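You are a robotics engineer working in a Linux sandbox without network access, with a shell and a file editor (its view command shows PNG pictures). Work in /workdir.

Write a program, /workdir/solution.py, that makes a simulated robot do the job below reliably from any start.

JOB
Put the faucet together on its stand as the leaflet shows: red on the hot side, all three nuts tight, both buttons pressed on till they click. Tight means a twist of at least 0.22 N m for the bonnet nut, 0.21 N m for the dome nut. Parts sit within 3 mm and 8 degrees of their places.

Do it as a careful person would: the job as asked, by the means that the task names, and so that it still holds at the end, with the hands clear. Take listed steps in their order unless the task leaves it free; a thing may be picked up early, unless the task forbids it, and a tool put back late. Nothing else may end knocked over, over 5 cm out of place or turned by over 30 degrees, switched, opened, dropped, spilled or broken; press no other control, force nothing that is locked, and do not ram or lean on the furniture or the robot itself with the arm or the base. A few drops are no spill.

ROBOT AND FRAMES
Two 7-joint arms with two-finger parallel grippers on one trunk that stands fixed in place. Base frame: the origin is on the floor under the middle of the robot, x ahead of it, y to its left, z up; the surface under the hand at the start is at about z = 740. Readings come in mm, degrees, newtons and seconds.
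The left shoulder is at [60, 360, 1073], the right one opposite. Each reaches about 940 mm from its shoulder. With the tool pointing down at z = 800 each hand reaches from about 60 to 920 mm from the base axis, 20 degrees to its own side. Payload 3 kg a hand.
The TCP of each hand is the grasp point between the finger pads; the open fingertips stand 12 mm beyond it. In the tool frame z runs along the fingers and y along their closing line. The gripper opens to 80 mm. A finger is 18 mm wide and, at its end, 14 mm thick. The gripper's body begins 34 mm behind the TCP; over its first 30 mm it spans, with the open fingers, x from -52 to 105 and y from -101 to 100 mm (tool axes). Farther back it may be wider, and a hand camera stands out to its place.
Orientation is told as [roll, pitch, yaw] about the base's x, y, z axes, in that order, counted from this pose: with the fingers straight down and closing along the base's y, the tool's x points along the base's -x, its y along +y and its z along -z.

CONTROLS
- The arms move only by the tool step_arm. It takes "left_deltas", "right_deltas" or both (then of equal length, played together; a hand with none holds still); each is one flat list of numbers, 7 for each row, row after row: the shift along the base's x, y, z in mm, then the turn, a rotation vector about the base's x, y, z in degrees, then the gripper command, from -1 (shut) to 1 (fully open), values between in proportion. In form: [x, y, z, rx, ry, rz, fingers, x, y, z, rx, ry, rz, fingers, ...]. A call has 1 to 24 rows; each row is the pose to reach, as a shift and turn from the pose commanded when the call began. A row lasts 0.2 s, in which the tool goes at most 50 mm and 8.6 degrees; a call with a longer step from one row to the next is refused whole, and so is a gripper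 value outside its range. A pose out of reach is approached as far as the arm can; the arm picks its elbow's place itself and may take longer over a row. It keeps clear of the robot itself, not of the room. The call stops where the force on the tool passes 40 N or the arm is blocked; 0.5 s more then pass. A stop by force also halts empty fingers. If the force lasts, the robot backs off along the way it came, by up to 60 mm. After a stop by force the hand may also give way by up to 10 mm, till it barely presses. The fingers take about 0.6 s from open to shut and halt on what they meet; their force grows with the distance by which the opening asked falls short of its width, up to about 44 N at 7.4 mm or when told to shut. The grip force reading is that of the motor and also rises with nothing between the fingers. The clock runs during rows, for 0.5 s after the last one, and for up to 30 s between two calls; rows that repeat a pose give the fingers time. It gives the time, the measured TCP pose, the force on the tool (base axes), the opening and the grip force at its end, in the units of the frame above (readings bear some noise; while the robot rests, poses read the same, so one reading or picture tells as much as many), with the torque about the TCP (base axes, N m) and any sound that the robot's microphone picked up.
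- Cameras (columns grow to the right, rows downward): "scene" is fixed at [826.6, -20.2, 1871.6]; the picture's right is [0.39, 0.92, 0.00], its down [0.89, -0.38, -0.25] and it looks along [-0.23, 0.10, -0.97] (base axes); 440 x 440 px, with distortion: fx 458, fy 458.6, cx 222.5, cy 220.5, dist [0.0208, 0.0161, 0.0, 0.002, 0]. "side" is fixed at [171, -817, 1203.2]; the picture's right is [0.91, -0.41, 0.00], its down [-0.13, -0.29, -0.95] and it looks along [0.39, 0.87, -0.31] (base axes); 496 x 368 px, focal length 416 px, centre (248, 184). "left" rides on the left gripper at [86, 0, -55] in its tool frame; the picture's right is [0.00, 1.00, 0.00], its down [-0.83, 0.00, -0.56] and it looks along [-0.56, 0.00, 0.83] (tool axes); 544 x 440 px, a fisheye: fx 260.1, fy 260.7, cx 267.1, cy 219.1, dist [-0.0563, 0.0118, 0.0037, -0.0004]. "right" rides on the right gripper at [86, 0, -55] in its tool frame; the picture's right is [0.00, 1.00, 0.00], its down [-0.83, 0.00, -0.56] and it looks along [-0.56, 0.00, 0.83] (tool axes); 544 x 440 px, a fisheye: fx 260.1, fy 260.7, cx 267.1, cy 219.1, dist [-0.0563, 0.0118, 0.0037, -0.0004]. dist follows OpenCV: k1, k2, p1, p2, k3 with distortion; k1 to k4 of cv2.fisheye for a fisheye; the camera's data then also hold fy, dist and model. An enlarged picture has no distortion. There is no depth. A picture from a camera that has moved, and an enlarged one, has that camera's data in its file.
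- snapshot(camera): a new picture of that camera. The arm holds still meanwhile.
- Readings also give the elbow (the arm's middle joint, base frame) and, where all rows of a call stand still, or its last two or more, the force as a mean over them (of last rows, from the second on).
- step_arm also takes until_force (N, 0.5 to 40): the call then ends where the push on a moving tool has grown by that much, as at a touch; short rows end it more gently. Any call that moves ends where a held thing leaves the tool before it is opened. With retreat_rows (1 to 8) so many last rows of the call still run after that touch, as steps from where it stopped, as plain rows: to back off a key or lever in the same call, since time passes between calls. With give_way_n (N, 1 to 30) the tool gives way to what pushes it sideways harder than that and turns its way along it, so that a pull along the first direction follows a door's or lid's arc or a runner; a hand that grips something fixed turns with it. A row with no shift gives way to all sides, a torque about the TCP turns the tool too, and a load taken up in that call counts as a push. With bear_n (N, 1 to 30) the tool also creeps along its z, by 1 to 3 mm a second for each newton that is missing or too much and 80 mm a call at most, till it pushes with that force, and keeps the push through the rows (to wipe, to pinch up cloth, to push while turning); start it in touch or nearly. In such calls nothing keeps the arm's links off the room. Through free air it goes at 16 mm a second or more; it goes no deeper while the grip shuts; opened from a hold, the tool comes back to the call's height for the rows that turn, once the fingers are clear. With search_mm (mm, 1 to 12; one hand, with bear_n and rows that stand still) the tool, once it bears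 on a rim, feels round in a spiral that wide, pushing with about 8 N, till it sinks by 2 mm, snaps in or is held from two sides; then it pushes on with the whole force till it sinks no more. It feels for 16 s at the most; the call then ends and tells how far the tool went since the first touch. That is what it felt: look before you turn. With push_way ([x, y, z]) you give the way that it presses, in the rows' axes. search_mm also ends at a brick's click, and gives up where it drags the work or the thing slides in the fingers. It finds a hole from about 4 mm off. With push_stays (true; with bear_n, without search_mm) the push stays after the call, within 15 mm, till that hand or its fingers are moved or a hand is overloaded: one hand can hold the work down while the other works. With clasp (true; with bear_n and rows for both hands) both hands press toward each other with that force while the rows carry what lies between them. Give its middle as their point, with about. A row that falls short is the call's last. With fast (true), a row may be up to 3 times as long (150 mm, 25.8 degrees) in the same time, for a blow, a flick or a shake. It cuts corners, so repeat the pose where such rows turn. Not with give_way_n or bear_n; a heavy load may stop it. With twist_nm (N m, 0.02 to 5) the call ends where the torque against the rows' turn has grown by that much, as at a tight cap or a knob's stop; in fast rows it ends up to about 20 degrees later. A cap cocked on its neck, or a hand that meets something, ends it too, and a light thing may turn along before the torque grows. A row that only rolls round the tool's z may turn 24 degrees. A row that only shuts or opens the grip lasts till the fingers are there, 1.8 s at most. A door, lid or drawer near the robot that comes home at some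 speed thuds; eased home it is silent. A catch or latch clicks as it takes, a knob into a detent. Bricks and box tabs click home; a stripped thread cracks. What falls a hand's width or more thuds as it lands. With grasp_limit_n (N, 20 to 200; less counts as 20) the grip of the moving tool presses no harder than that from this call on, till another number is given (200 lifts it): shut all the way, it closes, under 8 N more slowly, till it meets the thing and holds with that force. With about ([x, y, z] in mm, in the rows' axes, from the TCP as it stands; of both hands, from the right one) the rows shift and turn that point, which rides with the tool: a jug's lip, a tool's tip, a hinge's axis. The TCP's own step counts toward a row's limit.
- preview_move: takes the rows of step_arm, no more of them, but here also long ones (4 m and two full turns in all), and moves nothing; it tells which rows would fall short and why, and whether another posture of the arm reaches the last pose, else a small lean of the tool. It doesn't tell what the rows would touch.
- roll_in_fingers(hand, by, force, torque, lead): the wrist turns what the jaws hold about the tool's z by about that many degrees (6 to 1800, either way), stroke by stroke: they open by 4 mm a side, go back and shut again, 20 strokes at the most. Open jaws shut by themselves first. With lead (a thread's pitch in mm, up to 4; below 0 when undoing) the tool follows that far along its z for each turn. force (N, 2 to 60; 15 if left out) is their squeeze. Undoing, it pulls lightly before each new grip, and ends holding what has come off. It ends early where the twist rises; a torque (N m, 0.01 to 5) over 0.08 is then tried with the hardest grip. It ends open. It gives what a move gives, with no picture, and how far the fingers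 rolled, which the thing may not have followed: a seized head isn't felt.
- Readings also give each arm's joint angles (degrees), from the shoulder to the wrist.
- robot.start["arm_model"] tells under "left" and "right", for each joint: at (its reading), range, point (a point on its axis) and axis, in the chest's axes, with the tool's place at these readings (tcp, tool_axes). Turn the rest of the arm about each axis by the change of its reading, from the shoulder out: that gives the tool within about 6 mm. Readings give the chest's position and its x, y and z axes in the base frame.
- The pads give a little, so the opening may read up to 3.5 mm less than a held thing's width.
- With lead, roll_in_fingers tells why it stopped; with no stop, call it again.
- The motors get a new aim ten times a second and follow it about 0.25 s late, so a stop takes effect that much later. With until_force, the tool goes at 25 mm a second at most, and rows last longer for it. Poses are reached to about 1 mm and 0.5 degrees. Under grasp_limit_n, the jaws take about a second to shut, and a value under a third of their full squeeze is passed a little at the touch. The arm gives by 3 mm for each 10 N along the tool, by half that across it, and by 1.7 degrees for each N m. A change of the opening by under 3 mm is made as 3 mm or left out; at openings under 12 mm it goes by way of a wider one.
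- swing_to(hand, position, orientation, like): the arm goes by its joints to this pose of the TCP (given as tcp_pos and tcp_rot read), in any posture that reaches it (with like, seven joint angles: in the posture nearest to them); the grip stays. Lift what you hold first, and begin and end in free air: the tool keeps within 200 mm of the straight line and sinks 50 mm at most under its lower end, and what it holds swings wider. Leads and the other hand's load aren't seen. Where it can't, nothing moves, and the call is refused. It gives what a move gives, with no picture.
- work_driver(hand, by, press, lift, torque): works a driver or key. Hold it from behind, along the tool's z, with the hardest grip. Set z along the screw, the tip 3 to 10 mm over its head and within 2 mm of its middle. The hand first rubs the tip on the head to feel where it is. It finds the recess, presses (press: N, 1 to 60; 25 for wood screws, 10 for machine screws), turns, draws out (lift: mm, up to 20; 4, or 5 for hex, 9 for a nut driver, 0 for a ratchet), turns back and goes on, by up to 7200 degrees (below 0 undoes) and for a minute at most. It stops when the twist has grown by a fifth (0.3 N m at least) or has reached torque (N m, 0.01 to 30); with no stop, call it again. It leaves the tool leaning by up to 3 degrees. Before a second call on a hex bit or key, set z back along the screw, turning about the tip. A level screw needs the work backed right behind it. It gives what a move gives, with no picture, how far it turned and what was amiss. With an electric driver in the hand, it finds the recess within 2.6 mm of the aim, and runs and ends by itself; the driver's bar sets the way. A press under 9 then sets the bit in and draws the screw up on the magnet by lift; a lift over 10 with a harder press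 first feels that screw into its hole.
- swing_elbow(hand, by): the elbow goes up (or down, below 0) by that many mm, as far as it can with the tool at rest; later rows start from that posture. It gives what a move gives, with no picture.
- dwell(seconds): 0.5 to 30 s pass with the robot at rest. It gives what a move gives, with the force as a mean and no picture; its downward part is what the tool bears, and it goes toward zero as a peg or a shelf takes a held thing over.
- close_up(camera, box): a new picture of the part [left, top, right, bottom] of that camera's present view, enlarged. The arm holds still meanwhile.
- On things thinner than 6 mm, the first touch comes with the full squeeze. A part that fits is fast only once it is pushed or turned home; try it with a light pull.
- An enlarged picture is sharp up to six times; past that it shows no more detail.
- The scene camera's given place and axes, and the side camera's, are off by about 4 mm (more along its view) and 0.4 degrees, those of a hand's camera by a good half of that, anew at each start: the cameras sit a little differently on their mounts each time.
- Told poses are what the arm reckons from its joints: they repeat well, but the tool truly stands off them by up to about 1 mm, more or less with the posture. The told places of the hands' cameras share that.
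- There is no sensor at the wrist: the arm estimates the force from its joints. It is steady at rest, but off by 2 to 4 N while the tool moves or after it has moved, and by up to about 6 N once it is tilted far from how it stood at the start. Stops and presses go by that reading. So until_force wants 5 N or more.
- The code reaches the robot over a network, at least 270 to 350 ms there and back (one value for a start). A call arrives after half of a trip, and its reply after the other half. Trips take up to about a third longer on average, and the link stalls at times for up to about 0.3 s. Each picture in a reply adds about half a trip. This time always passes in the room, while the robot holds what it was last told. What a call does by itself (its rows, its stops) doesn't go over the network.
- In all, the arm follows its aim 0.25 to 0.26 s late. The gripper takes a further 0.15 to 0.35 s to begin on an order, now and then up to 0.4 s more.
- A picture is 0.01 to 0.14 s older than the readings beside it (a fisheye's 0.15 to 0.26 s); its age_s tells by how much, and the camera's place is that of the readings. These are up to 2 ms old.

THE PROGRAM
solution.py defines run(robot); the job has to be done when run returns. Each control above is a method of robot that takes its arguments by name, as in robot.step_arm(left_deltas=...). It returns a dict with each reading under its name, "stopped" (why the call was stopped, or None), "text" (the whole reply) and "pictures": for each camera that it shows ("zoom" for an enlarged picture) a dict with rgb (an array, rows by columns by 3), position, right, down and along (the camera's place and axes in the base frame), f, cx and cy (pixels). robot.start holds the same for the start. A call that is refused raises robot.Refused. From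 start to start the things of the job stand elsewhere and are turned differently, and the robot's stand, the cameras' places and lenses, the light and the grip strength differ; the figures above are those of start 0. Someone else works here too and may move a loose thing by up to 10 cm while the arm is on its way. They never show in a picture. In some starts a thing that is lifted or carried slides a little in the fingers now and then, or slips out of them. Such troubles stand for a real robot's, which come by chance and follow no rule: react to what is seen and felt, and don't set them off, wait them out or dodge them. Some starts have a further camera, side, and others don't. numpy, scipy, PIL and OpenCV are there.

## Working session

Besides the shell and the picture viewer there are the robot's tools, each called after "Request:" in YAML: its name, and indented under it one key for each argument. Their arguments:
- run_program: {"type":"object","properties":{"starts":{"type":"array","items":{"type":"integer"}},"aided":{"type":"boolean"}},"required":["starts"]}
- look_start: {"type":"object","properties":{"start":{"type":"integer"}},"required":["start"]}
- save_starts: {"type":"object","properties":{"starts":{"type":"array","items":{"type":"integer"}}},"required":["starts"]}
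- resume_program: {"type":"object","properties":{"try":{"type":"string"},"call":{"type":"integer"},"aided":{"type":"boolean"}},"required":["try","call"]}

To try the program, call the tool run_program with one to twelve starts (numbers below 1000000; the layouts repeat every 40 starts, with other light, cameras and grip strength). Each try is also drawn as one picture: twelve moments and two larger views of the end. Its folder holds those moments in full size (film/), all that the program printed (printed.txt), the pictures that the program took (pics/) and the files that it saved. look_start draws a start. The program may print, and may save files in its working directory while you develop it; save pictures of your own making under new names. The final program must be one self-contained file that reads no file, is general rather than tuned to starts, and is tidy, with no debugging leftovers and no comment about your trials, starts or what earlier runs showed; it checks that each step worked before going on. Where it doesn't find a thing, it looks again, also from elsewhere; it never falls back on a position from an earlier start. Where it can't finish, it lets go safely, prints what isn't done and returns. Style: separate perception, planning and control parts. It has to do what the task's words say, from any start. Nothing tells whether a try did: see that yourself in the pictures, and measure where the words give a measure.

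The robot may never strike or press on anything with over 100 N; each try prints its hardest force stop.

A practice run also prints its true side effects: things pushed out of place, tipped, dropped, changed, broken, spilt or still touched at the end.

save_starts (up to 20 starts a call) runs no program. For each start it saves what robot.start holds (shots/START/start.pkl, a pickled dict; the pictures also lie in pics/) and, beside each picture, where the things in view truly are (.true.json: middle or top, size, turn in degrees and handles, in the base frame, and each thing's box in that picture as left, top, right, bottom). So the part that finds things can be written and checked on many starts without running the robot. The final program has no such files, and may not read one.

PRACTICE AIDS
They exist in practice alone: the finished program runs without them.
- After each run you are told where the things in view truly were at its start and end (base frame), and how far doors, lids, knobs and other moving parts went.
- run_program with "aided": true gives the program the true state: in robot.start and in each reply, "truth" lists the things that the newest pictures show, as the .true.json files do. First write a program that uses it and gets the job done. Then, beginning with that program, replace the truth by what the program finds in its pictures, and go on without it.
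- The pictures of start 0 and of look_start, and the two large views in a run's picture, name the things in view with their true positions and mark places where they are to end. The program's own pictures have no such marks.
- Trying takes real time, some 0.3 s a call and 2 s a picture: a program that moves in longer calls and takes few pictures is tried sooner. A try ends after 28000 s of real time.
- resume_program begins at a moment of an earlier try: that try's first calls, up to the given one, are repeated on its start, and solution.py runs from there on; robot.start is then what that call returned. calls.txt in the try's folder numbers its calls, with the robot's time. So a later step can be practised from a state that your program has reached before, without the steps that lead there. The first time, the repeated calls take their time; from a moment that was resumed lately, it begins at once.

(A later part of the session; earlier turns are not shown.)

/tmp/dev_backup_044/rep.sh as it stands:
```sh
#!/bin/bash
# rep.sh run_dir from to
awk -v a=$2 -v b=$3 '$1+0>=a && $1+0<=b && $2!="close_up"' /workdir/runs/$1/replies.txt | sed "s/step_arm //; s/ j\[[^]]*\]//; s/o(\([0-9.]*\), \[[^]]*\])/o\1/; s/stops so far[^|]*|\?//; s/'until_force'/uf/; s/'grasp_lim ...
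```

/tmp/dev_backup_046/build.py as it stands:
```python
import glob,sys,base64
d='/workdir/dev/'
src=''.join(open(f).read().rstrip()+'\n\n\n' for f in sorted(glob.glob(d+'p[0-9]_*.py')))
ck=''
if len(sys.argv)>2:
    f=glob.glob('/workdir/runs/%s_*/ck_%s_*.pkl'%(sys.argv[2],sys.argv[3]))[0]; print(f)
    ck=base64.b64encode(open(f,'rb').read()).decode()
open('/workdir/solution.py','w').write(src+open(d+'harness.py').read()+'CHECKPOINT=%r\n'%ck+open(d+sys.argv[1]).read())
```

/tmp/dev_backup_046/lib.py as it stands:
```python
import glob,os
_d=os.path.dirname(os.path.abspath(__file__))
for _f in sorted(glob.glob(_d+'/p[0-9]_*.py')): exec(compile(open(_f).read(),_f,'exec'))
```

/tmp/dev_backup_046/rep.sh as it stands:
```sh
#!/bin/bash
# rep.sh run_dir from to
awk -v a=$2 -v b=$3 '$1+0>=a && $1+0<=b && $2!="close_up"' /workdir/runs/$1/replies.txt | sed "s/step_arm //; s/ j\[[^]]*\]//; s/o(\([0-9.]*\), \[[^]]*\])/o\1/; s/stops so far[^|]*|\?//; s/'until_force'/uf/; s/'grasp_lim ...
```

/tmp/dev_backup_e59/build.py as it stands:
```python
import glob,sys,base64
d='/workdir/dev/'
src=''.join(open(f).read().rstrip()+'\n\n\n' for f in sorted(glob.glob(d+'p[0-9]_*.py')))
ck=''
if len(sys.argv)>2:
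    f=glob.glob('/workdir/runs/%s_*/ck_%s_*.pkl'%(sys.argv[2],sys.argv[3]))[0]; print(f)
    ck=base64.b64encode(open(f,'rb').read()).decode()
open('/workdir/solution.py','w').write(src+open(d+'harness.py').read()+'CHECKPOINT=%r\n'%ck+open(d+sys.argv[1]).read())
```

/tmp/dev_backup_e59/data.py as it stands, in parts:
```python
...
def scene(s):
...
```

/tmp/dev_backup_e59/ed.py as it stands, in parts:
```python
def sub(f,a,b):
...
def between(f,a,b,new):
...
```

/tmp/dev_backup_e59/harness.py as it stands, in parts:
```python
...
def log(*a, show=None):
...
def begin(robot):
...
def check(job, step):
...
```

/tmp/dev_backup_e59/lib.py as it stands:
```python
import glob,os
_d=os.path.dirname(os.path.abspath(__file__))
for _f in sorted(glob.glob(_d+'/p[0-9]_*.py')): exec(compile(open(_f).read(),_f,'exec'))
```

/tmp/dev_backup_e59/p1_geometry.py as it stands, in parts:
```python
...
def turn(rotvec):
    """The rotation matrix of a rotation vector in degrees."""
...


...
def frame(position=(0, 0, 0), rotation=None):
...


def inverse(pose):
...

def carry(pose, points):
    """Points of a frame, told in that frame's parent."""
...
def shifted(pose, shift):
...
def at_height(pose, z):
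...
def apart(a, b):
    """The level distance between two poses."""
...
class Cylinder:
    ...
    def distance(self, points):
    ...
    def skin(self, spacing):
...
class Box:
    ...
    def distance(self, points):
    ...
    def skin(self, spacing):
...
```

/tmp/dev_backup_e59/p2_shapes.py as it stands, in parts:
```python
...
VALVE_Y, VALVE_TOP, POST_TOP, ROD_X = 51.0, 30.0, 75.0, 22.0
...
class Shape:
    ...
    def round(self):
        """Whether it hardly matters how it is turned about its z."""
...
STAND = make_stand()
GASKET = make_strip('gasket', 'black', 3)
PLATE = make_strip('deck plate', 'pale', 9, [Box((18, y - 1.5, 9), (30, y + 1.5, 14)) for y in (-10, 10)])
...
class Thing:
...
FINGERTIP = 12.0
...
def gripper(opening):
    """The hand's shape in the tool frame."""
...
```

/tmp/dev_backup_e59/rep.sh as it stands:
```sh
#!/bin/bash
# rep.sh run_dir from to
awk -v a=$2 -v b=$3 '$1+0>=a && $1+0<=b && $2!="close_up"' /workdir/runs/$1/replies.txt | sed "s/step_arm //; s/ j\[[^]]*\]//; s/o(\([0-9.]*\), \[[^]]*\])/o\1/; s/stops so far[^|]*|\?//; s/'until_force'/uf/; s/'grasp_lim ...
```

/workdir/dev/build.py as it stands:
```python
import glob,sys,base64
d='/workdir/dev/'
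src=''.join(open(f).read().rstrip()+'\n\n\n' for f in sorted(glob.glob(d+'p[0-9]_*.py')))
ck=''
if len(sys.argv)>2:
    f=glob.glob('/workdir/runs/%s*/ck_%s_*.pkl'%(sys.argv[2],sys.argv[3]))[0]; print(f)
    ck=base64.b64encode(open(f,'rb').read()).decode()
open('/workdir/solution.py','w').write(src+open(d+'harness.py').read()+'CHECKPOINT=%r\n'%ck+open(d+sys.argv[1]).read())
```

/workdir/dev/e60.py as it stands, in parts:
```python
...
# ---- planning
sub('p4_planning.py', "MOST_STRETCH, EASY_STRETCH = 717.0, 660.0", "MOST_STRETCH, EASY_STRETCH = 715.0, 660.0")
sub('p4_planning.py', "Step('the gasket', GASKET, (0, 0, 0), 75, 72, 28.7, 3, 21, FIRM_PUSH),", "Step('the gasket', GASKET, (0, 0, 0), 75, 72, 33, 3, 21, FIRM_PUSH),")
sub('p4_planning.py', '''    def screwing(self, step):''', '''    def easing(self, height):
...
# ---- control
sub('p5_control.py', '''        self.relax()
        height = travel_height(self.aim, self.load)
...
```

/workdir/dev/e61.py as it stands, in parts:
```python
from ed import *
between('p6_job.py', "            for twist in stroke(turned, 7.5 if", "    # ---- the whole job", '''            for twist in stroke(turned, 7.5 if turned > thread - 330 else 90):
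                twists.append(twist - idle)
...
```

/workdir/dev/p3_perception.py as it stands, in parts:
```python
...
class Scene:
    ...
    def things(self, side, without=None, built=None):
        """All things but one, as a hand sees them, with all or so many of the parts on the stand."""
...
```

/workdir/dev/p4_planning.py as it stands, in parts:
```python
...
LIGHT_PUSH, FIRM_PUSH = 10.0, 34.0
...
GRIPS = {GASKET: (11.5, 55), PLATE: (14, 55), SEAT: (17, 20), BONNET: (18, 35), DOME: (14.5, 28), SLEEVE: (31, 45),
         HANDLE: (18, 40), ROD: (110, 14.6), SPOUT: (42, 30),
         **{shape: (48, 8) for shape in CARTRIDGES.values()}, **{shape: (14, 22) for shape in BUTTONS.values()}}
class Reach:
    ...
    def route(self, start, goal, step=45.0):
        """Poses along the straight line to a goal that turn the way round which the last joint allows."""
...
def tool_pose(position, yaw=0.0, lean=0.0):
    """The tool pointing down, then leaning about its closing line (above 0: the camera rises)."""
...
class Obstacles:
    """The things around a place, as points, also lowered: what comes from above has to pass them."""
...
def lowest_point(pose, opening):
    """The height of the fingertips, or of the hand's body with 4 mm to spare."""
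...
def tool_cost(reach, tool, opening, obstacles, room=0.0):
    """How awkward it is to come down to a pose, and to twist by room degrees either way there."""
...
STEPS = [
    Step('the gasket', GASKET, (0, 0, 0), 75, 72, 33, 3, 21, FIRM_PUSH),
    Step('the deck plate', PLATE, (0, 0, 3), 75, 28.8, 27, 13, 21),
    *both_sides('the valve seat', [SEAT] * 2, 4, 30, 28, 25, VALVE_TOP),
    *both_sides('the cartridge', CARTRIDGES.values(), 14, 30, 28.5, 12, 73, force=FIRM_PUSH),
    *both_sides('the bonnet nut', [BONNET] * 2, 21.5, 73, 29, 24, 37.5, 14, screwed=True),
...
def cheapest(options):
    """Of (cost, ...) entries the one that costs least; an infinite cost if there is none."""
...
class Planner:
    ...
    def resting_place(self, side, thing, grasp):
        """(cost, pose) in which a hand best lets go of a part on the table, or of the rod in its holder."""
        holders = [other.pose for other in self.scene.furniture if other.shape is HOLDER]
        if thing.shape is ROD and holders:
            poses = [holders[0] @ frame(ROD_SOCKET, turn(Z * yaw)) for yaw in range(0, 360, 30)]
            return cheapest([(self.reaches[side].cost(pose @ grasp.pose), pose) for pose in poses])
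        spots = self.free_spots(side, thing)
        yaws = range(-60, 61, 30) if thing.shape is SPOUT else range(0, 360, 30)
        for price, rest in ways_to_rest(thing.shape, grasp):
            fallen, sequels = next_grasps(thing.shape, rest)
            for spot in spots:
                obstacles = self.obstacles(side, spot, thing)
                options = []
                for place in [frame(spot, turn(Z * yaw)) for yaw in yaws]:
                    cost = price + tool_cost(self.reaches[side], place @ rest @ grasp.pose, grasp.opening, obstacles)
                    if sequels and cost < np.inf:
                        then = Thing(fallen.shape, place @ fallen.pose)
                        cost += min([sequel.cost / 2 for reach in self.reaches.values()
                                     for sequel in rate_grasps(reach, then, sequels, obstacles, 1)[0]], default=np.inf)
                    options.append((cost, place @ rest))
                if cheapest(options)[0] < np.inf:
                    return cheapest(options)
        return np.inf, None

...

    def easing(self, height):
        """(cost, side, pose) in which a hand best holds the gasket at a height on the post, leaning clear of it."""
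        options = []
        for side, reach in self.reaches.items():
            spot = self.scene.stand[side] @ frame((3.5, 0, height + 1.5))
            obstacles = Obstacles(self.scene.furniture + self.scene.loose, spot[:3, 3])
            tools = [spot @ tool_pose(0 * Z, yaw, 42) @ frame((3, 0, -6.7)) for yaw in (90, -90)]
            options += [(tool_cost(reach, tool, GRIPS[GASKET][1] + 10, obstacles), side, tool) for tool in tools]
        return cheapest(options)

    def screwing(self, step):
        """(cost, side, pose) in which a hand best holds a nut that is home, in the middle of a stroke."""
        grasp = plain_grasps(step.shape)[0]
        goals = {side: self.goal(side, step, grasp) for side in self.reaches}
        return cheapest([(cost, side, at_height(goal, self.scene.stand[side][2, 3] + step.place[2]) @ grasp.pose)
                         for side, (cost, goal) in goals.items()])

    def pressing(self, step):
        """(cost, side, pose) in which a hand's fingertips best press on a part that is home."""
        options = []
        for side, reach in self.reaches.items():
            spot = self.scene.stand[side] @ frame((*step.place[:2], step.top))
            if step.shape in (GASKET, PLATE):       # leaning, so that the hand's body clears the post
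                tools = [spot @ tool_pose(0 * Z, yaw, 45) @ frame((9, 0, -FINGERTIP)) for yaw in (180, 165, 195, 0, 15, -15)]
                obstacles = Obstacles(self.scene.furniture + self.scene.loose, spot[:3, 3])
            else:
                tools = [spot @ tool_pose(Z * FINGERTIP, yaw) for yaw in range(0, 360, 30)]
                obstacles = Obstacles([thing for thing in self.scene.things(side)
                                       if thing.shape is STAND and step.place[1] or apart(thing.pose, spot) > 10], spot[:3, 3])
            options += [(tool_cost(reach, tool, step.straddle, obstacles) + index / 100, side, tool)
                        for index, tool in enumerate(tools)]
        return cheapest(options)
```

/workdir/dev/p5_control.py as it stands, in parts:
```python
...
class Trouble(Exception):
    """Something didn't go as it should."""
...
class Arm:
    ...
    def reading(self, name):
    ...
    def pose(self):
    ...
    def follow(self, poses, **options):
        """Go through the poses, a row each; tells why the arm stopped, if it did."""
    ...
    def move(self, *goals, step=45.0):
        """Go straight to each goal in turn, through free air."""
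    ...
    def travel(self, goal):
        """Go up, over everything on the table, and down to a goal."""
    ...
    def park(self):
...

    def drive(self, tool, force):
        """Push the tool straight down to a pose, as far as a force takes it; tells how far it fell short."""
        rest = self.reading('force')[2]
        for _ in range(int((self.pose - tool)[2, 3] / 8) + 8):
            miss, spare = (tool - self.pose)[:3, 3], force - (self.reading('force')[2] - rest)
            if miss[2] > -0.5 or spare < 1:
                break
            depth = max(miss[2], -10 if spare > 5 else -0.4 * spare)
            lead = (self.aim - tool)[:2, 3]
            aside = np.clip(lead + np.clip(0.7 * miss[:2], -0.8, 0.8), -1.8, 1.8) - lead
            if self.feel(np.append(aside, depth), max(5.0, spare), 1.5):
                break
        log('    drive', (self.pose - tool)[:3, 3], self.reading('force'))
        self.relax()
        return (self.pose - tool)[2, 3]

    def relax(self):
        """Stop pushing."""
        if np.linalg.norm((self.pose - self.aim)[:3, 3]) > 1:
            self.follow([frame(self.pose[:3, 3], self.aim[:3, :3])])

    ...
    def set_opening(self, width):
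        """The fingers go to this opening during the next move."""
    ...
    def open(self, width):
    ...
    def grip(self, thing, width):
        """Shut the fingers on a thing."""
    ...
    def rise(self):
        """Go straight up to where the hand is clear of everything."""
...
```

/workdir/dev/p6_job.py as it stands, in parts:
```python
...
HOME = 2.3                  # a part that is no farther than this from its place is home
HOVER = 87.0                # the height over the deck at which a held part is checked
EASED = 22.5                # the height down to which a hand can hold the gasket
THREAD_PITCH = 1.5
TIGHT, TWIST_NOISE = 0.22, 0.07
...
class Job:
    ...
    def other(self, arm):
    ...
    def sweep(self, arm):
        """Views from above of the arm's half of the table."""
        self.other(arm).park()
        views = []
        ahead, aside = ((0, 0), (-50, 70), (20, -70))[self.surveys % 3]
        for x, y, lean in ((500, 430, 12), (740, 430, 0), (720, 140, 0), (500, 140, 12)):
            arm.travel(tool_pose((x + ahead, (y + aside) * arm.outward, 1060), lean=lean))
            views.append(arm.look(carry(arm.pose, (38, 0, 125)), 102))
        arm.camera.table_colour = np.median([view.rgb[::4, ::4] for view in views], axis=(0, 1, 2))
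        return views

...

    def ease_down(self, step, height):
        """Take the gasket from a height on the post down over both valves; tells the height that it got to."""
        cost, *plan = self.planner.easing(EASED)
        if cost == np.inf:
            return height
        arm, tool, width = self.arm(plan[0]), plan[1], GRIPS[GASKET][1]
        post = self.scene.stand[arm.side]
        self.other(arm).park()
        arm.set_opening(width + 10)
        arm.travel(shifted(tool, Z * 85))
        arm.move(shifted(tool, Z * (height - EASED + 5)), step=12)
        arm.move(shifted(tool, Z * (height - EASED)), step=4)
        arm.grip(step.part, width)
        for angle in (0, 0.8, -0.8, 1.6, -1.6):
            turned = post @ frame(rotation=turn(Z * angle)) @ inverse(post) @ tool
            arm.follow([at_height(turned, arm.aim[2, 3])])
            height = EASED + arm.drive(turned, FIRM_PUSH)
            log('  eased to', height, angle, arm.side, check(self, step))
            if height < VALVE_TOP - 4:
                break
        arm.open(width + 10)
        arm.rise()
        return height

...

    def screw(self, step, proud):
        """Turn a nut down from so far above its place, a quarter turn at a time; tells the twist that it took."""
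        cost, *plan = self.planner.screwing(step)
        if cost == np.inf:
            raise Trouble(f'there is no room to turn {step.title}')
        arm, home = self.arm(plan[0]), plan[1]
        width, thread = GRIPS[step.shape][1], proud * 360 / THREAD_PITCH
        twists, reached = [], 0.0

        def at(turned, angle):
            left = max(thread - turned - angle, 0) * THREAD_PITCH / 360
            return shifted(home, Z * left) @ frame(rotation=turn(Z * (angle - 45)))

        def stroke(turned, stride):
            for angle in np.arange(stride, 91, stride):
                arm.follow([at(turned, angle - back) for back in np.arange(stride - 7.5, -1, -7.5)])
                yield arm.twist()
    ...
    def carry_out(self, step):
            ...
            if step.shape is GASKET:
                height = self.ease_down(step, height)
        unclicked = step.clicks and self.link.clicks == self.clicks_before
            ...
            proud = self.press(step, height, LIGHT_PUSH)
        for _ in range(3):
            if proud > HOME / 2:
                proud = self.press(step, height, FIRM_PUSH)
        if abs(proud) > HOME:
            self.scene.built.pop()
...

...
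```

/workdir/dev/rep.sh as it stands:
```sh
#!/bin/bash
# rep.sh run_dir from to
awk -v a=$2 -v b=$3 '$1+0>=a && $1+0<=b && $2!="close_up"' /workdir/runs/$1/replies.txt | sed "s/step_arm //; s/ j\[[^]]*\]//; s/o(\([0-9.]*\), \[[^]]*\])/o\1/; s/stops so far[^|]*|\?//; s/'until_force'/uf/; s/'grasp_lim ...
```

```bash
cd /workdir/dev; export OMP_NUM_THREADS=1; cat > t37.py <<'EOF'
from off import *
st=Thing(STAND,frame()); sk=np.vstack([s.skin(1.5) for s in STAND.solids[3:]])
for lean in (30,32,34,36,38):
  for off in (2,4,6,8):
    out=[]
    for h in (26,16,7):
        # contact centre: 6 mm over the lowest corner
        l=np.radians(lean); cx,cz=-9+3/np.sin(l),12-3/np.cos(l)
        t=frame((3.5,0,h+1.5))@tool_pose(0*Z,90,0)@frame((-off,0,0))@inverse(tool_pose(0*Z,90,0))@tool_pose(0*Z,90,lean)@frame((-cx,0,-cz))
        d=[round(float(s.distance(carry(inverse(t),sk)).min()),1) for s in gripper(55).solids]; out.append((d[6],d[8],min(d[7],d[9],d[10]),round(lowest_point(t,55),1)))
    print(lean,off,np.round([cx,cz],1),t[:3,3].round(1),out)
EOF
python t37.py
```

```text
30 2 [-3.   8.5] [ 3.5  3.7 17.4] [(0.9, 20.2, 27.9, np.float64(21.5)), (-0.8, 11.3, 19.2, np.float64(11.5)), (-2.8, 3.5, 11.5, np.float64(2.5))]
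30 4 [-3.   8.5] [ 3.5  5.7 17.4] [(1.9, 21.0, 28.9, np.float64(21.5)), (0.9, 12.3, 20.2, np.float64(11.5)), (-1.3, 4.5, 12.5, np.float64(2.5))]
30 6 [-3.   8.5] [ 3.5  7.7 17.4] [(3.3, 22.0, 29.9, np.float64(21.5)), (2.9, 13.3, 21.2, np.float64(11.5)), (0.4, 5.5, 13.6, np.float64(2.5))]
30 8 [-3.   8.5] [ 3.5  9.7 17.4] [(5.2, 23.0, 30.9, np.float64(21.5)), (4.2, 14.3, 22.2, np.float64(11.5)), (2.0, 6.5, 15.0, np.float64(2.5))]
32 2 [-3.3  8.5] [ 3.5  3.7 17.4] [(1.6, 18.2, 28.6, np.float64(21.5)), (0.4, 9.6, 20.1, np.float64(11.5)), (-1.8, 2.0, 12.5, np.float64(2.5))]
32 4 [-3.3  8.5] [ 3.5  5.7 17.4] [(2.8, 19.1, 29.7, np.float64(21.5)), (2.3, 10.6, 21.2, np.float64(11.5)), (-0.1, 3.0, 13.7, np.float64(2.5))]
32 6 [-3.3  8.5] [ 3.5  7.7 17.4] [(4.6, 20.2, 30.7, np.float64(21.5)), (3.9, 11.7, 22.2, np.float64(11.5)), (1.5, 4.1, 15.1, np.float64(2.5))]
32 8 [-3.3  8.5] [ 3.5  9.7 17.4] [(6.5, 21.2, 31.8, np.float64(21.5)), (5.0, 12.8, 23.3, np.float64(11.5)), (3.4, 5.1, 16.6, np.float64(2.5))]
34 2 [-3.6  8.4] [ 3.5  3.7 17.5] [(2.4, 16.2, 29.3, np.float64(21.5)), (1.7, 7.9, 21.0, np.float64(11.5)), (-0.5, 0.4, 13.7, np.float64(2.5))]
34 4 [-3.6  8.4] [ 3.5  5.7 17.5] [(4.0, 17.3, 30.5, np.float64(21.5)), (3.5, 9.0, 22.2, np.float64(11.5)), (0.9, 1.6, 15.2, np.float64(2.5))]
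34 6 [-3.6  8.4] [ 3.5  7.7 17.5] [(5.9, 18.4, 31.6, np.float64(21.5)), (4.6, 10.1, 23.3, np.float64(11.5)), (2.8, 2.7, 16.7, np.float64(2.5))]
34 8 [-3.6  8.4] [ 3.5  9.7 17.5] [(7.9, 19.5, 32.7, np.float64(21.5)), (6.0, 11.3, 24.5, np.float64(11.5)), (4.8, 3.8, 18.3, np.float64(2.5))]
36 2 [-3.9  8.3] [ 3.5  3.7 17.5] [(3.5, 14.4, 30.1, np.float64(21.5)), (3.0, 6.3, 22.0, np.float64(11.5)), (0.5, -1.0, 15.2, np.float64(2.5))]
36 4 [-3.9  8.3] [ 3.5  5.7 17.5] [(5.4, 15.5, 31.3, np.float64(21.5)), (4.2, 7.4, 23.2, np.float64(11.5)), (2.3, 0.2, 16.8, np.float64(2.5))]
36 6 [-3.9  8.3] [ 3.5  7.7 17.5] [(7.3, 16.7, 32.5, np.float64(21.5)), (5.5, 8.6, 24.4, np.float64(11.5)), (4.1, 1.3, 18.5, np.float64(2.5))]
36 8 [-3.9  8.3] [ 3.5  9.7 17.5] [(9.3, 17.9, 33.6, np.float64(21.5)), (7.2, 9.8, 25.8, np.float64(11.5)), (4.1, 2.5, 20.2, np.float64(2.5))]
38 2 [-4.1  8.2] [ 3.5  3.8 17.5] [(4.8, 12.6, 30.9, np.float64(21.5)), (3.7, 4.7, 23.0, np.float64(11.5)), (1.7, -2.4, 16.9, np.float64(2.5))]
38 4 [-4.1  8.2] [ 3.5  5.8 17.5] [(6.7, 13.8, 32.2, np.float64(21.5)), (5.0, 5.9, 24.3, np.float64(11.5)), (2.8, -1.2, 18.6, np.float64(2.5))]
38 6 [-4.1  8.2] [ 3.5  7.8 17.5] [(8.7, 15.0, 33.4, np.float64(21.5)), (6.6, 7.1, 25.7, np.float64(11.5)), (2.8, 0.1, 18.9, np.float64(2.5))]
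38 8 [-4.1  8.2] [ 3.5  9.8 17.5] [(10.7, 16.3, 34.6, np.float64(21.5)), (8.4, 8.4, 27.1, np.float64(11.5)), (2.8, 1.3, 19.5, np.float64(2.5))]
```

```bash
cd /workdir/dev; cat > e62.py <<'EOF'
from ed import *
sub('p4_planning.py', "75, 72, 33, 3, 21, FIRM_PUSH),", "75, 72, 28.7, 3, 21, FIRM_PUSH),")
between('p4_planning.py', "    def easing(self, height):", "    def screwing(self, step):", '''    def at_the_post(self, tools, opening):
        """(cost, side, pose): the best hand and the best of some poses, given in the stand's frame."""
        options = []
        for side, reach in self.reaches.items():
            stand = self.scene.stand[side]
            obstacles = Obstacles(self.scene.furniture + self.scene.loose, stand[:3, 3])
            options += [(tool_cost(reach, stand @ tool, opening, obstacles) + index / 100, side, stand @ tool)
                        for index, tool in enumerate(tools)]
        return cheapest(options)

''')
between('p4_planning.py', "        options = []\n        for side, reach in self.reaches.items():\n            spot = self.scene.stand[side] @ frame((*step.place[:2], step.top))", None, '''        if step.shape in (GASKET, PLATE):       # leaning, so that the hand's body clears the post
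            return self.at_the_post([tool_pose((1, 0, step.top), yaw, 45) @ frame((9, 0, -FINGERTIP))
                                     for yaw in (180, 165, 195, 0, 15, -15)], step.straddle)
        options = []
        for side, reach in self.reaches.items():
            spot = self.scene.stand[side] @ frame((*step.place[:2], step.top))
            obstacles = Obstacles([thing for thing in self.scene.things(side)
                                   if thing.shape is STAND and step.place[1] or apart(thing.pose, spot) > 10], spot[:3, 3])
            tools = [spot @ tool_pose(Z * FINGERTIP, yaw) for yaw in range(0, 360, 30)]
            options += [(tool_cost(reach, tool, step.straddle, obstacles) + index / 100, side, tool)
                        for index, tool in enumerate(tools)]
        return cheapest(options)
''')
sub('p5_control.py', '''    def drive(self, tool, force):
        """Push the tool straight down to a pose, as far as a force takes it; tells how far it fell short."""''',
'''    def drive(self, tool, force, wiggles=()):
        """Push the tool straight down to a pose, as far as a force takes it; tells how far it fell short.

        While it is held up, it goes round by each of the wiggles (mm) in turn.
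        """''')
sub('p5_control.py', '''        log('    drive', (self.pose - tool)[:3, 3], self.reading('force'))
''', '''        log('    drive', (self.pose - tool)[:3, 3], self.reading('force'))
        for radius in wiggles:
            if (self.pose - tool)[2, 3] > 2:
                self.wiggle(radius)
                log('    wiggled', radius, (self.pose - tool)[:3, 3], self.reading('force'))
''')
sub('p5_control.py', '''    def relax(self):''', '''    def wiggle(self, radius):
        """Go twice round the present aim, twisting to and fro."""
        place, rotation = self.aim[:3, 3], self.aim[:3, :3]
        self.follow([frame(place + turn(Z * 40 * k) @ X * radius, turn(Z * radius / 2 * np.sin(k)) @ rotation)
                     for k in range(18)] + [self.aim])

    def relax(self):''')
between('p6_job.py', "    def ease_down(self, step, height):", "    def screw(self, step, proud):", '''    def approach(self, plan, opening, purpose):
        """Bring the hand of a plan (cost, side, pose) over its pose; gives that arm and the pose."""
        if plan[0] == np.inf:
            raise Trouble(f'there is no room to {purpose}')
        arm, tool = self.arm(plan[1]), plan[2]
        self.other(arm).park()
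        arm.set_opening(opening)
        arm.travel(shifted(tool, Z * 75))
        return arm, tool

    def ease_down(self, step):
        """Work the gasket down from the valves' tops, keeping it level, or it jams; tells the height that it got to.

        Flat fingertips push it till the post stops the hand; a leaning grip takes it on from there.
        """
        width, start, end = GRIPS[GASKET][1], VALVE_TOP - 4.5, 10.5
        tools = [tool_pose((2.5, 0, start + step.top + FINGERTIP), yaw) for yaw in (0, 180)]
        arm, tool = self.approach(self.planner.at_the_post(tools, 40), 40, f'push {step.title} down')
        arm.move(shifted(tool, Z * 10), step=15)
        start += arm.drive(tool, FIRM_PUSH - 4, wiggles=(2, 3.5, 5))
        log('  pushed to', start, arm.side, check(self, step))
        arm.rise()
        tools = [tool_pose((3.5, 5 * way, end + 10.5), 90 * way, 37) for way in (1, -1)]
        arm, tool = self.approach(self.planner.at_the_post(tools, width + 10), width + 10, f'grip {step.title}')
        arm.move(shifted(tool, Z * (start - end + 5)), step=12)
        arm.move(shifted(tool, Z * (start - end)), step=4)
        arm.grip(step.part, width)
        end += arm.drive(tool, FIRM_PUSH)
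        log('  eased to', end, arm.side, check(self, step))
        arm.open(width + 10)
        arm.rise()
        return end

    def press(self, step, height, force):
        """Press with the fingertips on a part whose foot is below a height; tells how far it is from home."""
        arm, tool = self.approach(self.planner.pressing(step), step.straddle, f'press {step.title}')
        arm.move(shifted(tool, Z * (height - step.place[2] + 8)), step=15)
        proud = arm.drive(shifted(tool, -Z * 4), force) - 4
        arm.rise()
        log('  pressed', step.title, arm.side, proud, 'clicks', self.link.clicks, check(self, step))
        return proud

''')
between('p6_job.py', "        cost, *plan = self.planner.screwing(step)", "        twists, reached = [], 0.0", '''        width, thread = GRIPS[step.shape][1], proud * 360 / THREAD_PITCH
        arm, home = self.approach(self.planner.screwing(step), width + 9, f'turn {step.title}')
''')
sub('p6_job.py', '''        self.other(arm).park()
        arm.set_opening(width + 9)
        arm.travel(shifted(at(0, 45), Z * 50))
''', '''        arm.move(shifted(at(0, 45), Z * 50))
''')
sub('p6_job.py', "height = self.ease_down(step, height)", "height = self.ease_down(step)")
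sub('p6_job.py', "EASED = 22.5                # the height down to which a hand can hold the gasket\n", "")
EOF
python e62.py; cat > x42.py <<'EOF'
def run(robot):
    job, m = begin(robot)
    try:
        for a in job.arms: a.aim = a.commanded = a.pose; a.set_opening(a.opening); a.load = None
        for a in job.arms:
            if a.pose[2, 3] < 850: a.open(65); a.rise()
        h = job.ease_down(STEPS[0]); job.press(STEPS[0], h, FIRM_PUSH)
    except Exception as e:
        import traceback; print(traceback.format_exc())
    print(' ' * 4000); print('end')
EOF
python build.py x42.py 047_start19 step1
```

```text
/workdir/runs/047_start19/ck_step1_103.pkl
```

Request:
resume_program:
  try: "046_start19"
  call: 78
  aided: true

```text
start 19: the program ran to its end; ended at 217 s after 29 calls; force stops 1, the hardest at 40 N; side effects: none; picture: runs/050_start19/film.png
truly, at the start (base frame, mm): deck gasket middle [646.0, 374.0, 759.0], turned -86.0 degrees; deck plate middle [541.0, 406.0, 747.0], turned 84.0 degrees; valve seat middle [454.0, 243.0, 745.0], turned -3.0 degrees; red cartridge middle [758.0, 207.0, 770.0], turned 135.0 degrees; trim sleeve middle [885.0, -205.0, 755.0], turned -82.0 degrees; faucet handle middle [569.0, -252.0, 752.0], turned -111.0 degrees; valve seat middle [408.0, 67.0, 745.0], turned 54.0 degrees; blue cartridge middle [769.0, 153.0, 770.0], turned 40.0 degrees; trim sleeve middle [466.0, -102.0, 755.0], turned -128.0 degrees; faucet handle middle [587.0, -327.0, 752.0], turned 98.0 degrees; faucet spout middle [776.0, 43.0, 753.0], turned -178.0 degrees; lift rod middle [741.0, -117.0, 810.0], turned -90.0 degrees; bonnet nut middle [832.0, 192.0, 748.0], turned -32.0 degrees; red index button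 middle [701.0, -300.0, 745.0], turned 114.0 degrees; bonnet nut middle [603.0, 501.0, 748.0], turned 27.0 degrees; blue index button middle [828.0, -172.0, 745.0], turned 67.0 degrees
truly, at the end (base frame, mm): deck gasket middle [629.0, 99.0, 791.0], turned -90.0 degrees; deck plate middle [541.0, 406.0, 747.0], turned 84.0 degrees; valve seat middle [454.0, 243.0, 745.0], turned -3.0 degrees; red cartridge middle [758.0, 207.0, 770.0], turned 135.0 degrees; trim sleeve middle [885.0, -205.0, 755.0], turned -82.0 degrees; faucet handle middle [569.0, -252.0, 752.0], turned -111.0 degrees; valve seat middle [408.0, 67.0, 745.0], turned 54.0 degrees; blue cartridge middle [769.0, 153.0, 770.0], turned 40.0 degrees; trim sleeve middle [466.0, -102.0, 755.0], turned -128.0 degrees; faucet handle middle [587.0, -327.0, 752.0], turned 98.0 degrees; faucet spout middle [776.0, 43.0, 753.0], turned -178.0 degrees; lift rod middle [741.0, -117.0, 810.0], turned -90.0 degrees; bonnet nut middle [832.0, 192.0, 748.0], turned -32.0 degrees; red index button middle [701.0, -300.0, 745.0], turned 114.0 degrees; bonnet nut middle [603.0, 501.0, 748.0], turned 27.0 degrees; blue index button middle [828.0, -172.0, 745.0], turned 67.0 degrees
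                                                                                                                                                                                                                                                                                                                                                                                                                                                                                                                                                                                                                                                                                                                                                                                                                                                                                                                                                                                                                                                                                                                                                                                                                                                                                                                                                                                                                                                                                                                                                                                                                                                                                                                                                                                                                                                                                                                                                                                                                                                                                                                                                                                                                                                                                                                                                                                                                                                                                                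                                                                                               
end
```

```bash
cd /workdir/runs; d=$(ls -d 0*/ | tail -1); echo $d; grep -av "^ *$" $d/printed.txt | cut -c1-190 | head -40; cd ../dev; ./rep.sh ${d%/} 104 150 125 45 | grep uf;  python build.py x42.py 047_start16 step1
```

```text
050_start19/
[110]     drive [ 0.67 -0.68 -0.1 ] [-3.5 -1.3 16.2]
[111]   pushed to 25.70 left ERR [ -1.9   0.8 -25.5] tilt 0
[120]     drive [ 0.68  0.32 -0.9 ] [-1.9  1.8 17.5]
[121]   eased to 9.50 left ERR [ -1.9  -0.2 -10.5] tilt 5
[131]     drive [0.3  0.71 3.25] [1.7 0.2 1.8]
[132]   pressed the gasket right -0.75 clicks 0 err [-1.9  0.8  0.5] tilt 0
end
107 l rows7 [-0.1,-0.3,-9.8,0.1,-0.2,-0.1,0] {uf: 30} -> [627.8,99.6,834.3] [-0.1,-0.1,-0.3] F[-5.1,0.6,6.6] o40.3 
108 l rows3 [-0.3,0.1,-3.8,0,0,0,0] {uf: 23.6} -> [628,99.7,833.7] [-0.1,-0.2,-0.4] F[-6.4,1.4,13.8] o40.3 
109 l rows3 [-0.5,0.1,-3.2,0,0,0,0] {uf: 16.4} -> [628.2,99.1,832.1] [-0.3,-0.4,-0.5] F[-4.1,0.9,15.6] o40.3 
110 l rows2 [-0.6,0.5,-1.6,0,0,0,0] {uf: 14.6} -> [628,99.1,830.4] [-0.3,-0.5,-0.5] F[-3.5,-1.3,16.2] o40.3 
118 l rows7 [-0.2,0.1,-10,0,0,0,-1] {uf: 34} -> [629,94.6,824.4] [-0.1,37.2,-90.1] F[-6.4,2.9,21.6] o54.6 
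119 l rows7 [-0.5,0.1,-10,0,0,0,-1] {uf: 12.3} -> [629.1,94.7,815.8] [0,37.4,-90] F[-5.7,1.5,19.7] o54.6 
120 l rows4 [-0.5,0.1,-4.8,0,0,0,-1] {uf: 14.2} -> [629,95.1,810.1] [0.2,37.4,-89.8] F[-1.9,1.8,17.5] o54.6 
129 r rows7 [-0.7,0.4,-9.7,-0,0.1,-0.1,-0.5] {uf: 34} -> [623.1,100.9,817.7] [-0.4,45.1,164.5] F[1.8,1.8,3.9] o21.1 
130 r rows7 [-0.4,-0.4,-10,0,0,0,-0.5] {uf: 30.4} -> [622.4,101.8,813.3] [-0.4,45.5,164.6] F[0.5,0.1,14.3] o21.1 
131 r rows7 [0.1,-0.8,-9.5,0,0,0,-0.5] {uf: 20} -> [622.9,101.1,807.1] [-0.5,45.6,164.4] F[1.7,0.2,1.8] o21.1  stopped in row
/workdir/runs/047_start16/ck_step1_109.pkl
```

Request:
resume_program:
  try: "047_start16"
  call: 84
  aided: true

```text
start 16: the program ran to its end; ended at 248 s after 40 calls; force stops 0; side effects: none; picture: runs/051_start16/film.png
truly, at the start (base frame, mm): deck gasket middle [675.0, 331.0, 759.0], turned -87.0 degrees; deck plate middle [918.0, 368.0, 747.0], turned -95.0 degrees; valve seat middle [803.0, 56.0, 745.0], turned 59.0 degrees; red cartridge middle [581.0, 416.0, 770.0], turned -113.0 degrees; trim sleeve middle [640.0, -244.0, 755.0], turned 2.0 degrees; faucet handle middle [574.0, -195.0, 752.0], turned -92.0 degrees; valve seat middle [494.0, -9.0, 745.0], turned 179.0 degrees; blue cartridge middle [769.0, 454.0, 770.0], turned -80.0 degrees; trim sleeve middle [881.0, 23.0, 755.0], turned -23.0 degrees; faucet handle middle [740.0, -350.0, 752.0], turned 123.0 degrees; faucet spout middle [784.0, 154.0, 753.0], turned -160.0 degrees; lift rod middle [881.0, -163.0, 810.0], turned -106.0 degrees; bonnet nut middle [451.0, 236.0, 748.0], turned 16.0 degrees; red index button middle [576.0, -91.0, 745.0], turned 132.0 degrees; bonnet nut middle [589.0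, 196.0, 748.0], turned -93.0 degrees; blue index button middle [877.0, -234.0, 745.0], turned 145.0 degrees
truly, at the end (base frame, mm): deck gasket middle [678.0, 51.0, 791.0], turned -90.0 degrees; deck plate middle [918.0, 368.0, 747.0], turned -95.0 degrees; valve seat middle [803.0, 56.0, 745.0], turned 59.0 degrees; red cartridge middle [581.0, 416.0, 770.0], turned -113.0 degrees; trim sleeve middle [640.0, -244.0, 755.0], turned 2.0 degrees; faucet handle middle [574.0, -195.0, 752.0], turned -92.0 degrees; valve seat middle [494.0, -9.0, 745.0], turned 179.0 degrees; blue cartridge middle [769.0, 454.0, 770.0], turned -80.0 degrees; trim sleeve middle [881.0, 23.0, 755.0], turned -23.0 degrees; faucet handle middle [740.0, -350.0, 752.0], turned 123.0 degrees; faucet spout middle [784.0, 154.0, 753.0], turned -160.0 degrees; lift rod middle [881.0, -163.0, 810.0], turned -106.0 degrees; bonnet nut middle [451.0, 236.0, 748.0], turned 16.0 degrees; red index button middle [576.0, -91.0, 745.0], turned 132.0 degrees; bonnet nut middle [589.0, 196.0, 748.0], turned -93.0 degrees; blue index button middle [877.0, -234.0, 745.0], turned 145.0 degrees
                                                                                                                                                                                                                                                                                                                                                                                                                                                                                                                                                                                                                                                                                                                                                                                                                                                                                                                                                                                                                                                                                                                                                                                                                                                                   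                                                                                                                                                                                                                                                                                                                                                                                                                                                                                                                                                                                                                                                                                                                                                                                                                                                                                                                                                                                                                                                                                                                                                                                                                                                                                                                            
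end
```

```bash
cd /workdir/runs; d=$(ls -d 0*/ | tail -1); echo $d; grep -av "^ *$" $d/printed.txt | cut -c1-190 | head -40; cd ../dev; ./rep.sh ${d%/} 104 150 125 45 | grep uf
```

```text
051_start16/
[118]     drive [0.57 0.22 4.2 ] [ 0.  -0.6  1.6]
[119]     wiggled 2 [0.37 0.12 4.3 ] [ 0.6 -2.9  1.5]
[120]     wiggled 3.50 [0.27 0.12 3.8 ] [ 1.7 -3.1  1. ]
[121]     wiggled 5 [0.17 0.72 3.7 ] [-1.9 -1.3  0. ]
[121]   pushed to 29.20 left ERR [  0.9   0.6 -29.5] tilt 0
[131]     drive [0.47 0.92 3.8 ] [-5.4  0.2  2.1]
[131]   eased to 14.30 left ERR [  0.9  -0.4 -15.5] tilt 7
[146]     drive [0.65 0.83 4.15] [-3.9  0.5  5.4]
[148]   off [ 1.4   2.7  -1.25] [ 0.22 -0.79  0.12]
[149]   pressed the gasket right 0.15 clicks 0 err [ 1.9 -1.4  0.5] tilt 0
end
115 l rows7 [0.2,0.4,-9,0.1,-0.1,-0,0] {uf: 30} -> [678.2,51.1,834.8] [-0.2,-0.1,0.1] F[-3.4,0.9,5.7] o39.8 
116 l rows3 [-0.1,-0,-4.3,0,0,0,0] {uf: 22.6} -> [678.3,51.1,834.6] [-0.1,-0.1,0.1] F[-7.6,3,14.5] o39.8 
117 l rows3 [-0.1,-0,-4.1,0,0,0,0] {uf: 13.8} -> [678.3,51.1,834.5] [-0.1,-0.1,0.1] F[-10.1,4.3,20.4] o39.8 
118 l rows3 [-0.1,-0,-4,0,0,0,0] {uf: 7.9} -> [678.7,51.3,834.7] [-0.1,0.1,0.1] F[0,-0.6,1.6] o39.8 UF3
128 l rows7 [-0.3,-0.3,-10,0,0,0,-1] {uf: 34} -> [679.5,46.5,829.5] [0.2,36.9,-90.2] F[-5.2,4.3,19.8] o54.4 
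129 l rows7 [-0.3,-0.3,-10,0,0,0,-1] {uf: 14.6} -> [679.4,46.6,819.1] [0.1,37.4,-90.2] F[-6.2,5.7,19] o54.4 
130 l rows6 [-0.2,-0.4,-8.1,0,0,0,-1] {uf: 15.4} -> [679.6,47,815.1] [0.1,37.4,-90.2] F[-10.1,7,27.4] o54.4 
131 l rows3 [-0.3,-0.6,-4.1,0,0,0,-1] {uf: 7} -> [679.6,47,814.8] [0,37.4,-90.2] F[-5.4,0.2,2.1] o54.4 UF3
139 r rows7 [-0.8,0.2,-10.2,-0,0.1,0.1,-0.5] {uf: 34} -> [675,51.4,822.9] [-0.4,45.2,164.3] F[-1.5,0.9,6.1] o21.1 
140 r rows7 [0.2,-0.8,-10,0,0,0,-0.5] {uf: 29.3} -> [677.1,49.5,818.7] [-0.4,45.7,164.3] F[0.4,1.5,16.7] o21.1 
141 r rows7 [-0.8,0.5,-10,0,0,0,-0.5] {uf: 18.7} -> [679.7,50.7,817.7] [-0.6,46.4,164.1] F[5.2,-0.7,33.8] o21.1 
142 r rows1 [-0.8,-0.4,-0.6,0,0,0,-0.5] {uf: 5} -> [679.4,50.1,817.7] [-0.6,46.4,164.1] F[5.5,-0.8,33.8] o21.1 
143 r rows1 [0,0,-0.6,0,0,0,-0.5] {uf: 5} -> [673.9,51.6,807.8] [-0.4,45.7,164.4] F[-2.3,0.8,19] o21.1 
144 r rows3 [0.8,-0.8,-4,0,0,0,-0.5] {uf: 16.4} -> [674.8,51.4,807.8] [-0.4,45.5,164.6] F[-1.5,0.8,25.5] o21.1 
145 r rows3 [0.4,-0.5,-4,0,0,0,-0.5] {uf: 9.9} -> [675.3,51.3,807.7] [-0.5,45.7,164.6] F[-3.3,0.6,30.2] o21 
146 r rows3 [0,0,-3.9,0,0,0,-0.5] {uf: 5.2} -> [676,51,808] [-0.6,45.9,164.6] F[-3.9,0.5,5.4] o21 UF3
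```

```bash
cd /workdir/dev; cat > e63.py <<'EOF'
from ed import *
sub('p4_planning.py', '''    def pressing(self, step):
        """(cost, side, pose) in which a hand's fingertips best press on a part that is home."""''', '''    def pressing(self, step, nudge=0.0):
        """(cost, side, pose) in which a hand's fingertips best press on a part that is home.

        A strip is pressed so far from its middle line: that frees one that has rolled and jammed.
        """''')
sub('p4_planning.py', "tool_pose((1, 0, step.top), yaw, 45)", "tool_pose((nudge, 0, step.top), yaw, 45)")
sub('p5_control.py', '''    def drive(self, tool, force, wiggles=()):
        """Push the tool straight down to a pose, as far as a force takes it; tells how far it fell short.

        While it is held up, it goes round by each of the wiggles (mm) in turn.
        """''', '''    def drive(self, tool, force):
        """Push the tool straight down to a pose, as far as a force takes it; tells how far it fell short."""''')
between('p5_control.py', "        for radius in wiggles:", "        self.relax()\n        return (self.pose - tool)[2, 3]", "")
between('p5_control.py', "    def wiggle(self, radius):", "    def relax(self):", '''    def wiggle(self, tool, radius):
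        """Bear down on something while going round a pose and twisting; tells how far above the pose that ends."""
        centre = at_height(tool, self.pose[2, 3] - 13)
        rounds = [frame(centre[:3, 3] + turn(Z * 45 * k) @ X * radius, turn(Z * radius / 2 * np.sin(k)) @ tool[:3, :3])
                  for k in range(16)]
        self.follow([*self.reach.route(self.aim, centre, 4.5), *rounds, centre])
        log('    wiggled', radius, (self.pose - tool)[:3, 3], self.reading('force'))
        self.relax()
        return (self.pose - tool)[2, 3]

''')
sub('p6_job.py', '''        start += arm.drive(tool, FIRM_PUSH - 4, wiggles=(2, 3.5, 5))
''', '''        short = arm.drive(tool, FIRM_PUSH - 4)
        for radius in (2, 3.5, 5):
            if short > 2:       # it is caught on a valve's rim
                short = arm.wiggle(tool, radius)
        start += short
''')
sub('p6_job.py', "def press(self, step, height, force):", "def press(self, step, height, force, nudge=0.0):")
sub('p6_job.py', "self.planner.pressing(step), step.straddle", "self.planner.pressing(step, nudge), step.straddle")
sub('p6_job.py', '''        for _ in range(3):
            if proud > HOME / 2:
                proud = self.press(step, height, FIRM_PUSH)
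''', '''        for nudge in (-7, 0, 7, 0):
            if proud > HOME / 2:
                proud = self.press(step, height, FIRM_PUSH, nudge)
''')
EOF
python e63.py; python build.py x42.py 047_start16 step1
```

```text
/workdir/runs/047_start16/ck_step1_109.pkl
```

Request:
resume_program:
  try: "047_start16"
  call: 84
  aided: true

```text
start 16: the program ran to its end; ended at 247 s after 42 calls; force stops 0; side effects: none; picture: runs/052_start16/film.png
truly, at the start (base frame, mm): deck gasket middle [675.0, 331.0, 759.0], turned -87.0 degrees; deck plate middle [918.0, 368.0, 747.0], turned -95.0 degrees; valve seat middle [803.0, 56.0, 745.0], turned 59.0 degrees; red cartridge middle [581.0, 416.0, 770.0], turned -113.0 degrees; trim sleeve middle [640.0, -244.0, 755.0], turned 2.0 degrees; faucet handle middle [574.0, -195.0, 752.0], turned -92.0 degrees; valve seat middle [494.0, -9.0, 745.0], turned 179.0 degrees; blue cartridge middle [769.0, 454.0, 770.0], turned -80.0 degrees; trim sleeve middle [881.0, 23.0, 755.0], turned -23.0 degrees; faucet handle middle [740.0, -350.0, 752.0], turned 123.0 degrees; faucet spout middle [784.0, 154.0, 753.0], turned -160.0 degrees; lift rod middle [881.0, -163.0, 810.0], turned -106.0 degrees; bonnet nut middle [451.0, 236.0, 748.0], turned 16.0 degrees; red index button middle [576.0, -91.0, 745.0], turned 132.0 degrees; bonnet nut middle [589.0, 196.0, 748.0], turned -93.0 degrees; blue index button middle [877.0, -234.0, 745.0], turned 145.0 degrees
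truly, at the end (base frame, mm): deck gasket middle [679.0, 50.0, 791.0], turned -90.0 degrees; deck plate middle [918.0, 368.0, 747.0], turned -95.0 degrees; valve seat middle [803.0, 56.0, 745.0], turned 59.0 degrees; red cartridge middle [581.0, 416.0, 770.0], turned -113.0 degrees; trim sleeve middle [640.0, -244.0, 755.0], turned 2.0 degrees; faucet handle middle [574.0, -195.0, 752.0], turned -92.0 degrees; valve seat middle [494.0, -9.0, 745.0], turned 179.0 degrees; blue cartridge middle [769.0, 454.0, 770.0], turned -80.0 degrees; trim sleeve middle [881.0, 23.0, 755.0], turned -23.0 degrees; faucet handle middle [740.0, -350.0, 752.0], turned 123.0 degrees; faucet spout middle [784.0, 154.0, 753.0], turned -160.0 degrees; lift rod middle [881.0, -163.0, 810.0], turned -106.0 degrees; bonnet nut middle [451.0, 236.0, 748.0], turned 16.0 degrees; red index button middle [576.0, -91.0, 745.0], turned 132.0 degrees; blue index button middle [877.0, -234.0, 745.0], turned 145.0 degrees; dome nut middle [573.0, -29.0, 749.0], turned 1.0 degrees
                                                                                                                                                                                                                                                                                                                                                                                                                                                                                                                                                                                                                                                                                                                                                                                                                                                                                                                                                                                                                                                                                                                                                                                                                                                                                                                                                                                    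                                                                                                                                                                                                                                                                                                                                                                                                                                                                                                                                                                                                                                                                                                                                                                                                                                                                                                                                                                                                                                                                                                                                                                                                           
end
```

```bash
cd /workdir/runs; d=$(ls -d 0*/ | tail -1); echo $d; grep -av "^ *$" $d/printed.txt | cut -c1-190 | head -40; cd ../dev; ./rep.sh ${d%/} 119 150 125 45 | grep uf; cat > x43.py <<'EOF'
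def run(robot):
    job, m = begin(robot)
    try:
        for a in job.arms: a.aim = a.commanded = a.pose; a.set_opening(a.opening); a.load = None
        for nudge in (-7, 0, 7, 0, -7, 0):
            if job.press(STEPS[0], 22, FIRM_PUSH, nudge) < 1.1: break
    except Exception as e:
        import traceback; print(traceback.format_exc())
    print(' ' * 4000); print('end')
EOF
python build.py x43.py 047_start19 step1
```

```text
052_start16/
[119]     drive [-0.03 -0.18  4.  ] [-13.9   2.9  29.2]
[121]     wiggled 2 [ 0.87 -0.68  4.  ] [-5.2  0.9 20.7]
[123]     wiggled 3.50 [ 2.17 -2.18  0.1 ] [ 0.3 -2.4 11.3]
[124]   pushed to 26.30 left ERR [  0.9  -0.4 -25.5] tilt 0
[134]     drive [0.37 0.02 5.3 ] [-10.6   7.6  34.1]
[135]   eased to 15.50 left ERR [  0.9  -0.4 -16.5] tilt 7
[149]     drive [0.15 1.23 3.65] [-2.4  2.  34.9]
[151]   pressed the gasket right 0.15 clicks 0 err [ 0.9 -0.4  0.5] tilt 0
end
119 l rows1 [0,0.1,-0.7,0,0,0,0] {uf: 5} -> [678.1,50.9,834.5] [-0.1,-0.1,-0.4] F[-13.9,2.9,29.2] o39.6 
131 l rows7 [0.1,-0,-10,0,0,0,-1] {uf: 34} -> [679.3,45.5,823.6] [0.2,37.5,-89.6] F[-5.9,2.1,15.8] o54.4 
132 l rows7 [-0.1,0.4,-10,0,0,0,-1] {uf: 18.9} -> [679.5,46.1,816.7] [0.1,37.6,-89.8] F[-7.3,3.9,20.5] o54.4 
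133 l rows4 [-0.3,-0,-5.7,0,0,0,-1] {uf: 14.2} -> [679.5,46.1,816.5] [0.2,37.6,-89.7] F[-9.7,7.1,32.3] o54.4 
134 l rows1 [-0.3,-0,-1,0,0,0,-1] {uf: 5} -> [679.5,46.1,816.3] [0.2,37.6,-89.7] F[-10.6,7.6,34.1] o54.4 
143 r rows7 [-0.5,-0.8,-10.5,-0,0,-0.2,-0.5] {uf: 34} -> [674.3,49.5,823.9] [-0.3,45.1,164.8] F[-0.8,2.1,7.2] o21.1 
144 r rows7 [0,0.5,-10,0,0,0,-0.5] {uf: 28.3} -> [674.1,51,817.7] [-0.3,45.3,164.9] F[-2.4,2.3,13.8] o21.1 
145 r rows7 [0.2,-0.6,-10,0,0,0,-0.5] {uf: 21.7} -> [675,51.4,807.6] [-0.2,45.2,164.5] F[-1,3.5,13.9] o21.1 
146 r rows3 [-0.5,-0.8,-3.8,0,0,0,-0.5] {uf: 21.6} -> [674.9,51.4,807.6] [-0.3,45.4,164.5] F[-2.9,1.7,19.7] o21.1 
147 r rows3 [-0.4,-0.5,-3.8,0,0,0,-0.5] {uf: 15.8} -> [674.4,50.6,807.8] [-0.3,45.6,164.4] F[-2.2,2.2,27.6] o21.1 
148 r rows3 [-0,0,-4,0,0,0,-0.5] {uf: 7.9} -> [674.9,51.2,807.5] [-0.4,45.8,164.4] F[-2.7,1.6,33.3] o21.1 
149 r rows1 [-0.4,0,-0.9,0,0,0,-0.5] {uf: 5} -> [674.5,51.4,807.5] [-0.4,45.9,164.4] F[-2.4,2,34.9] o21.1 
/workdir/runs/047_start19/ck_step1_103.pkl
```

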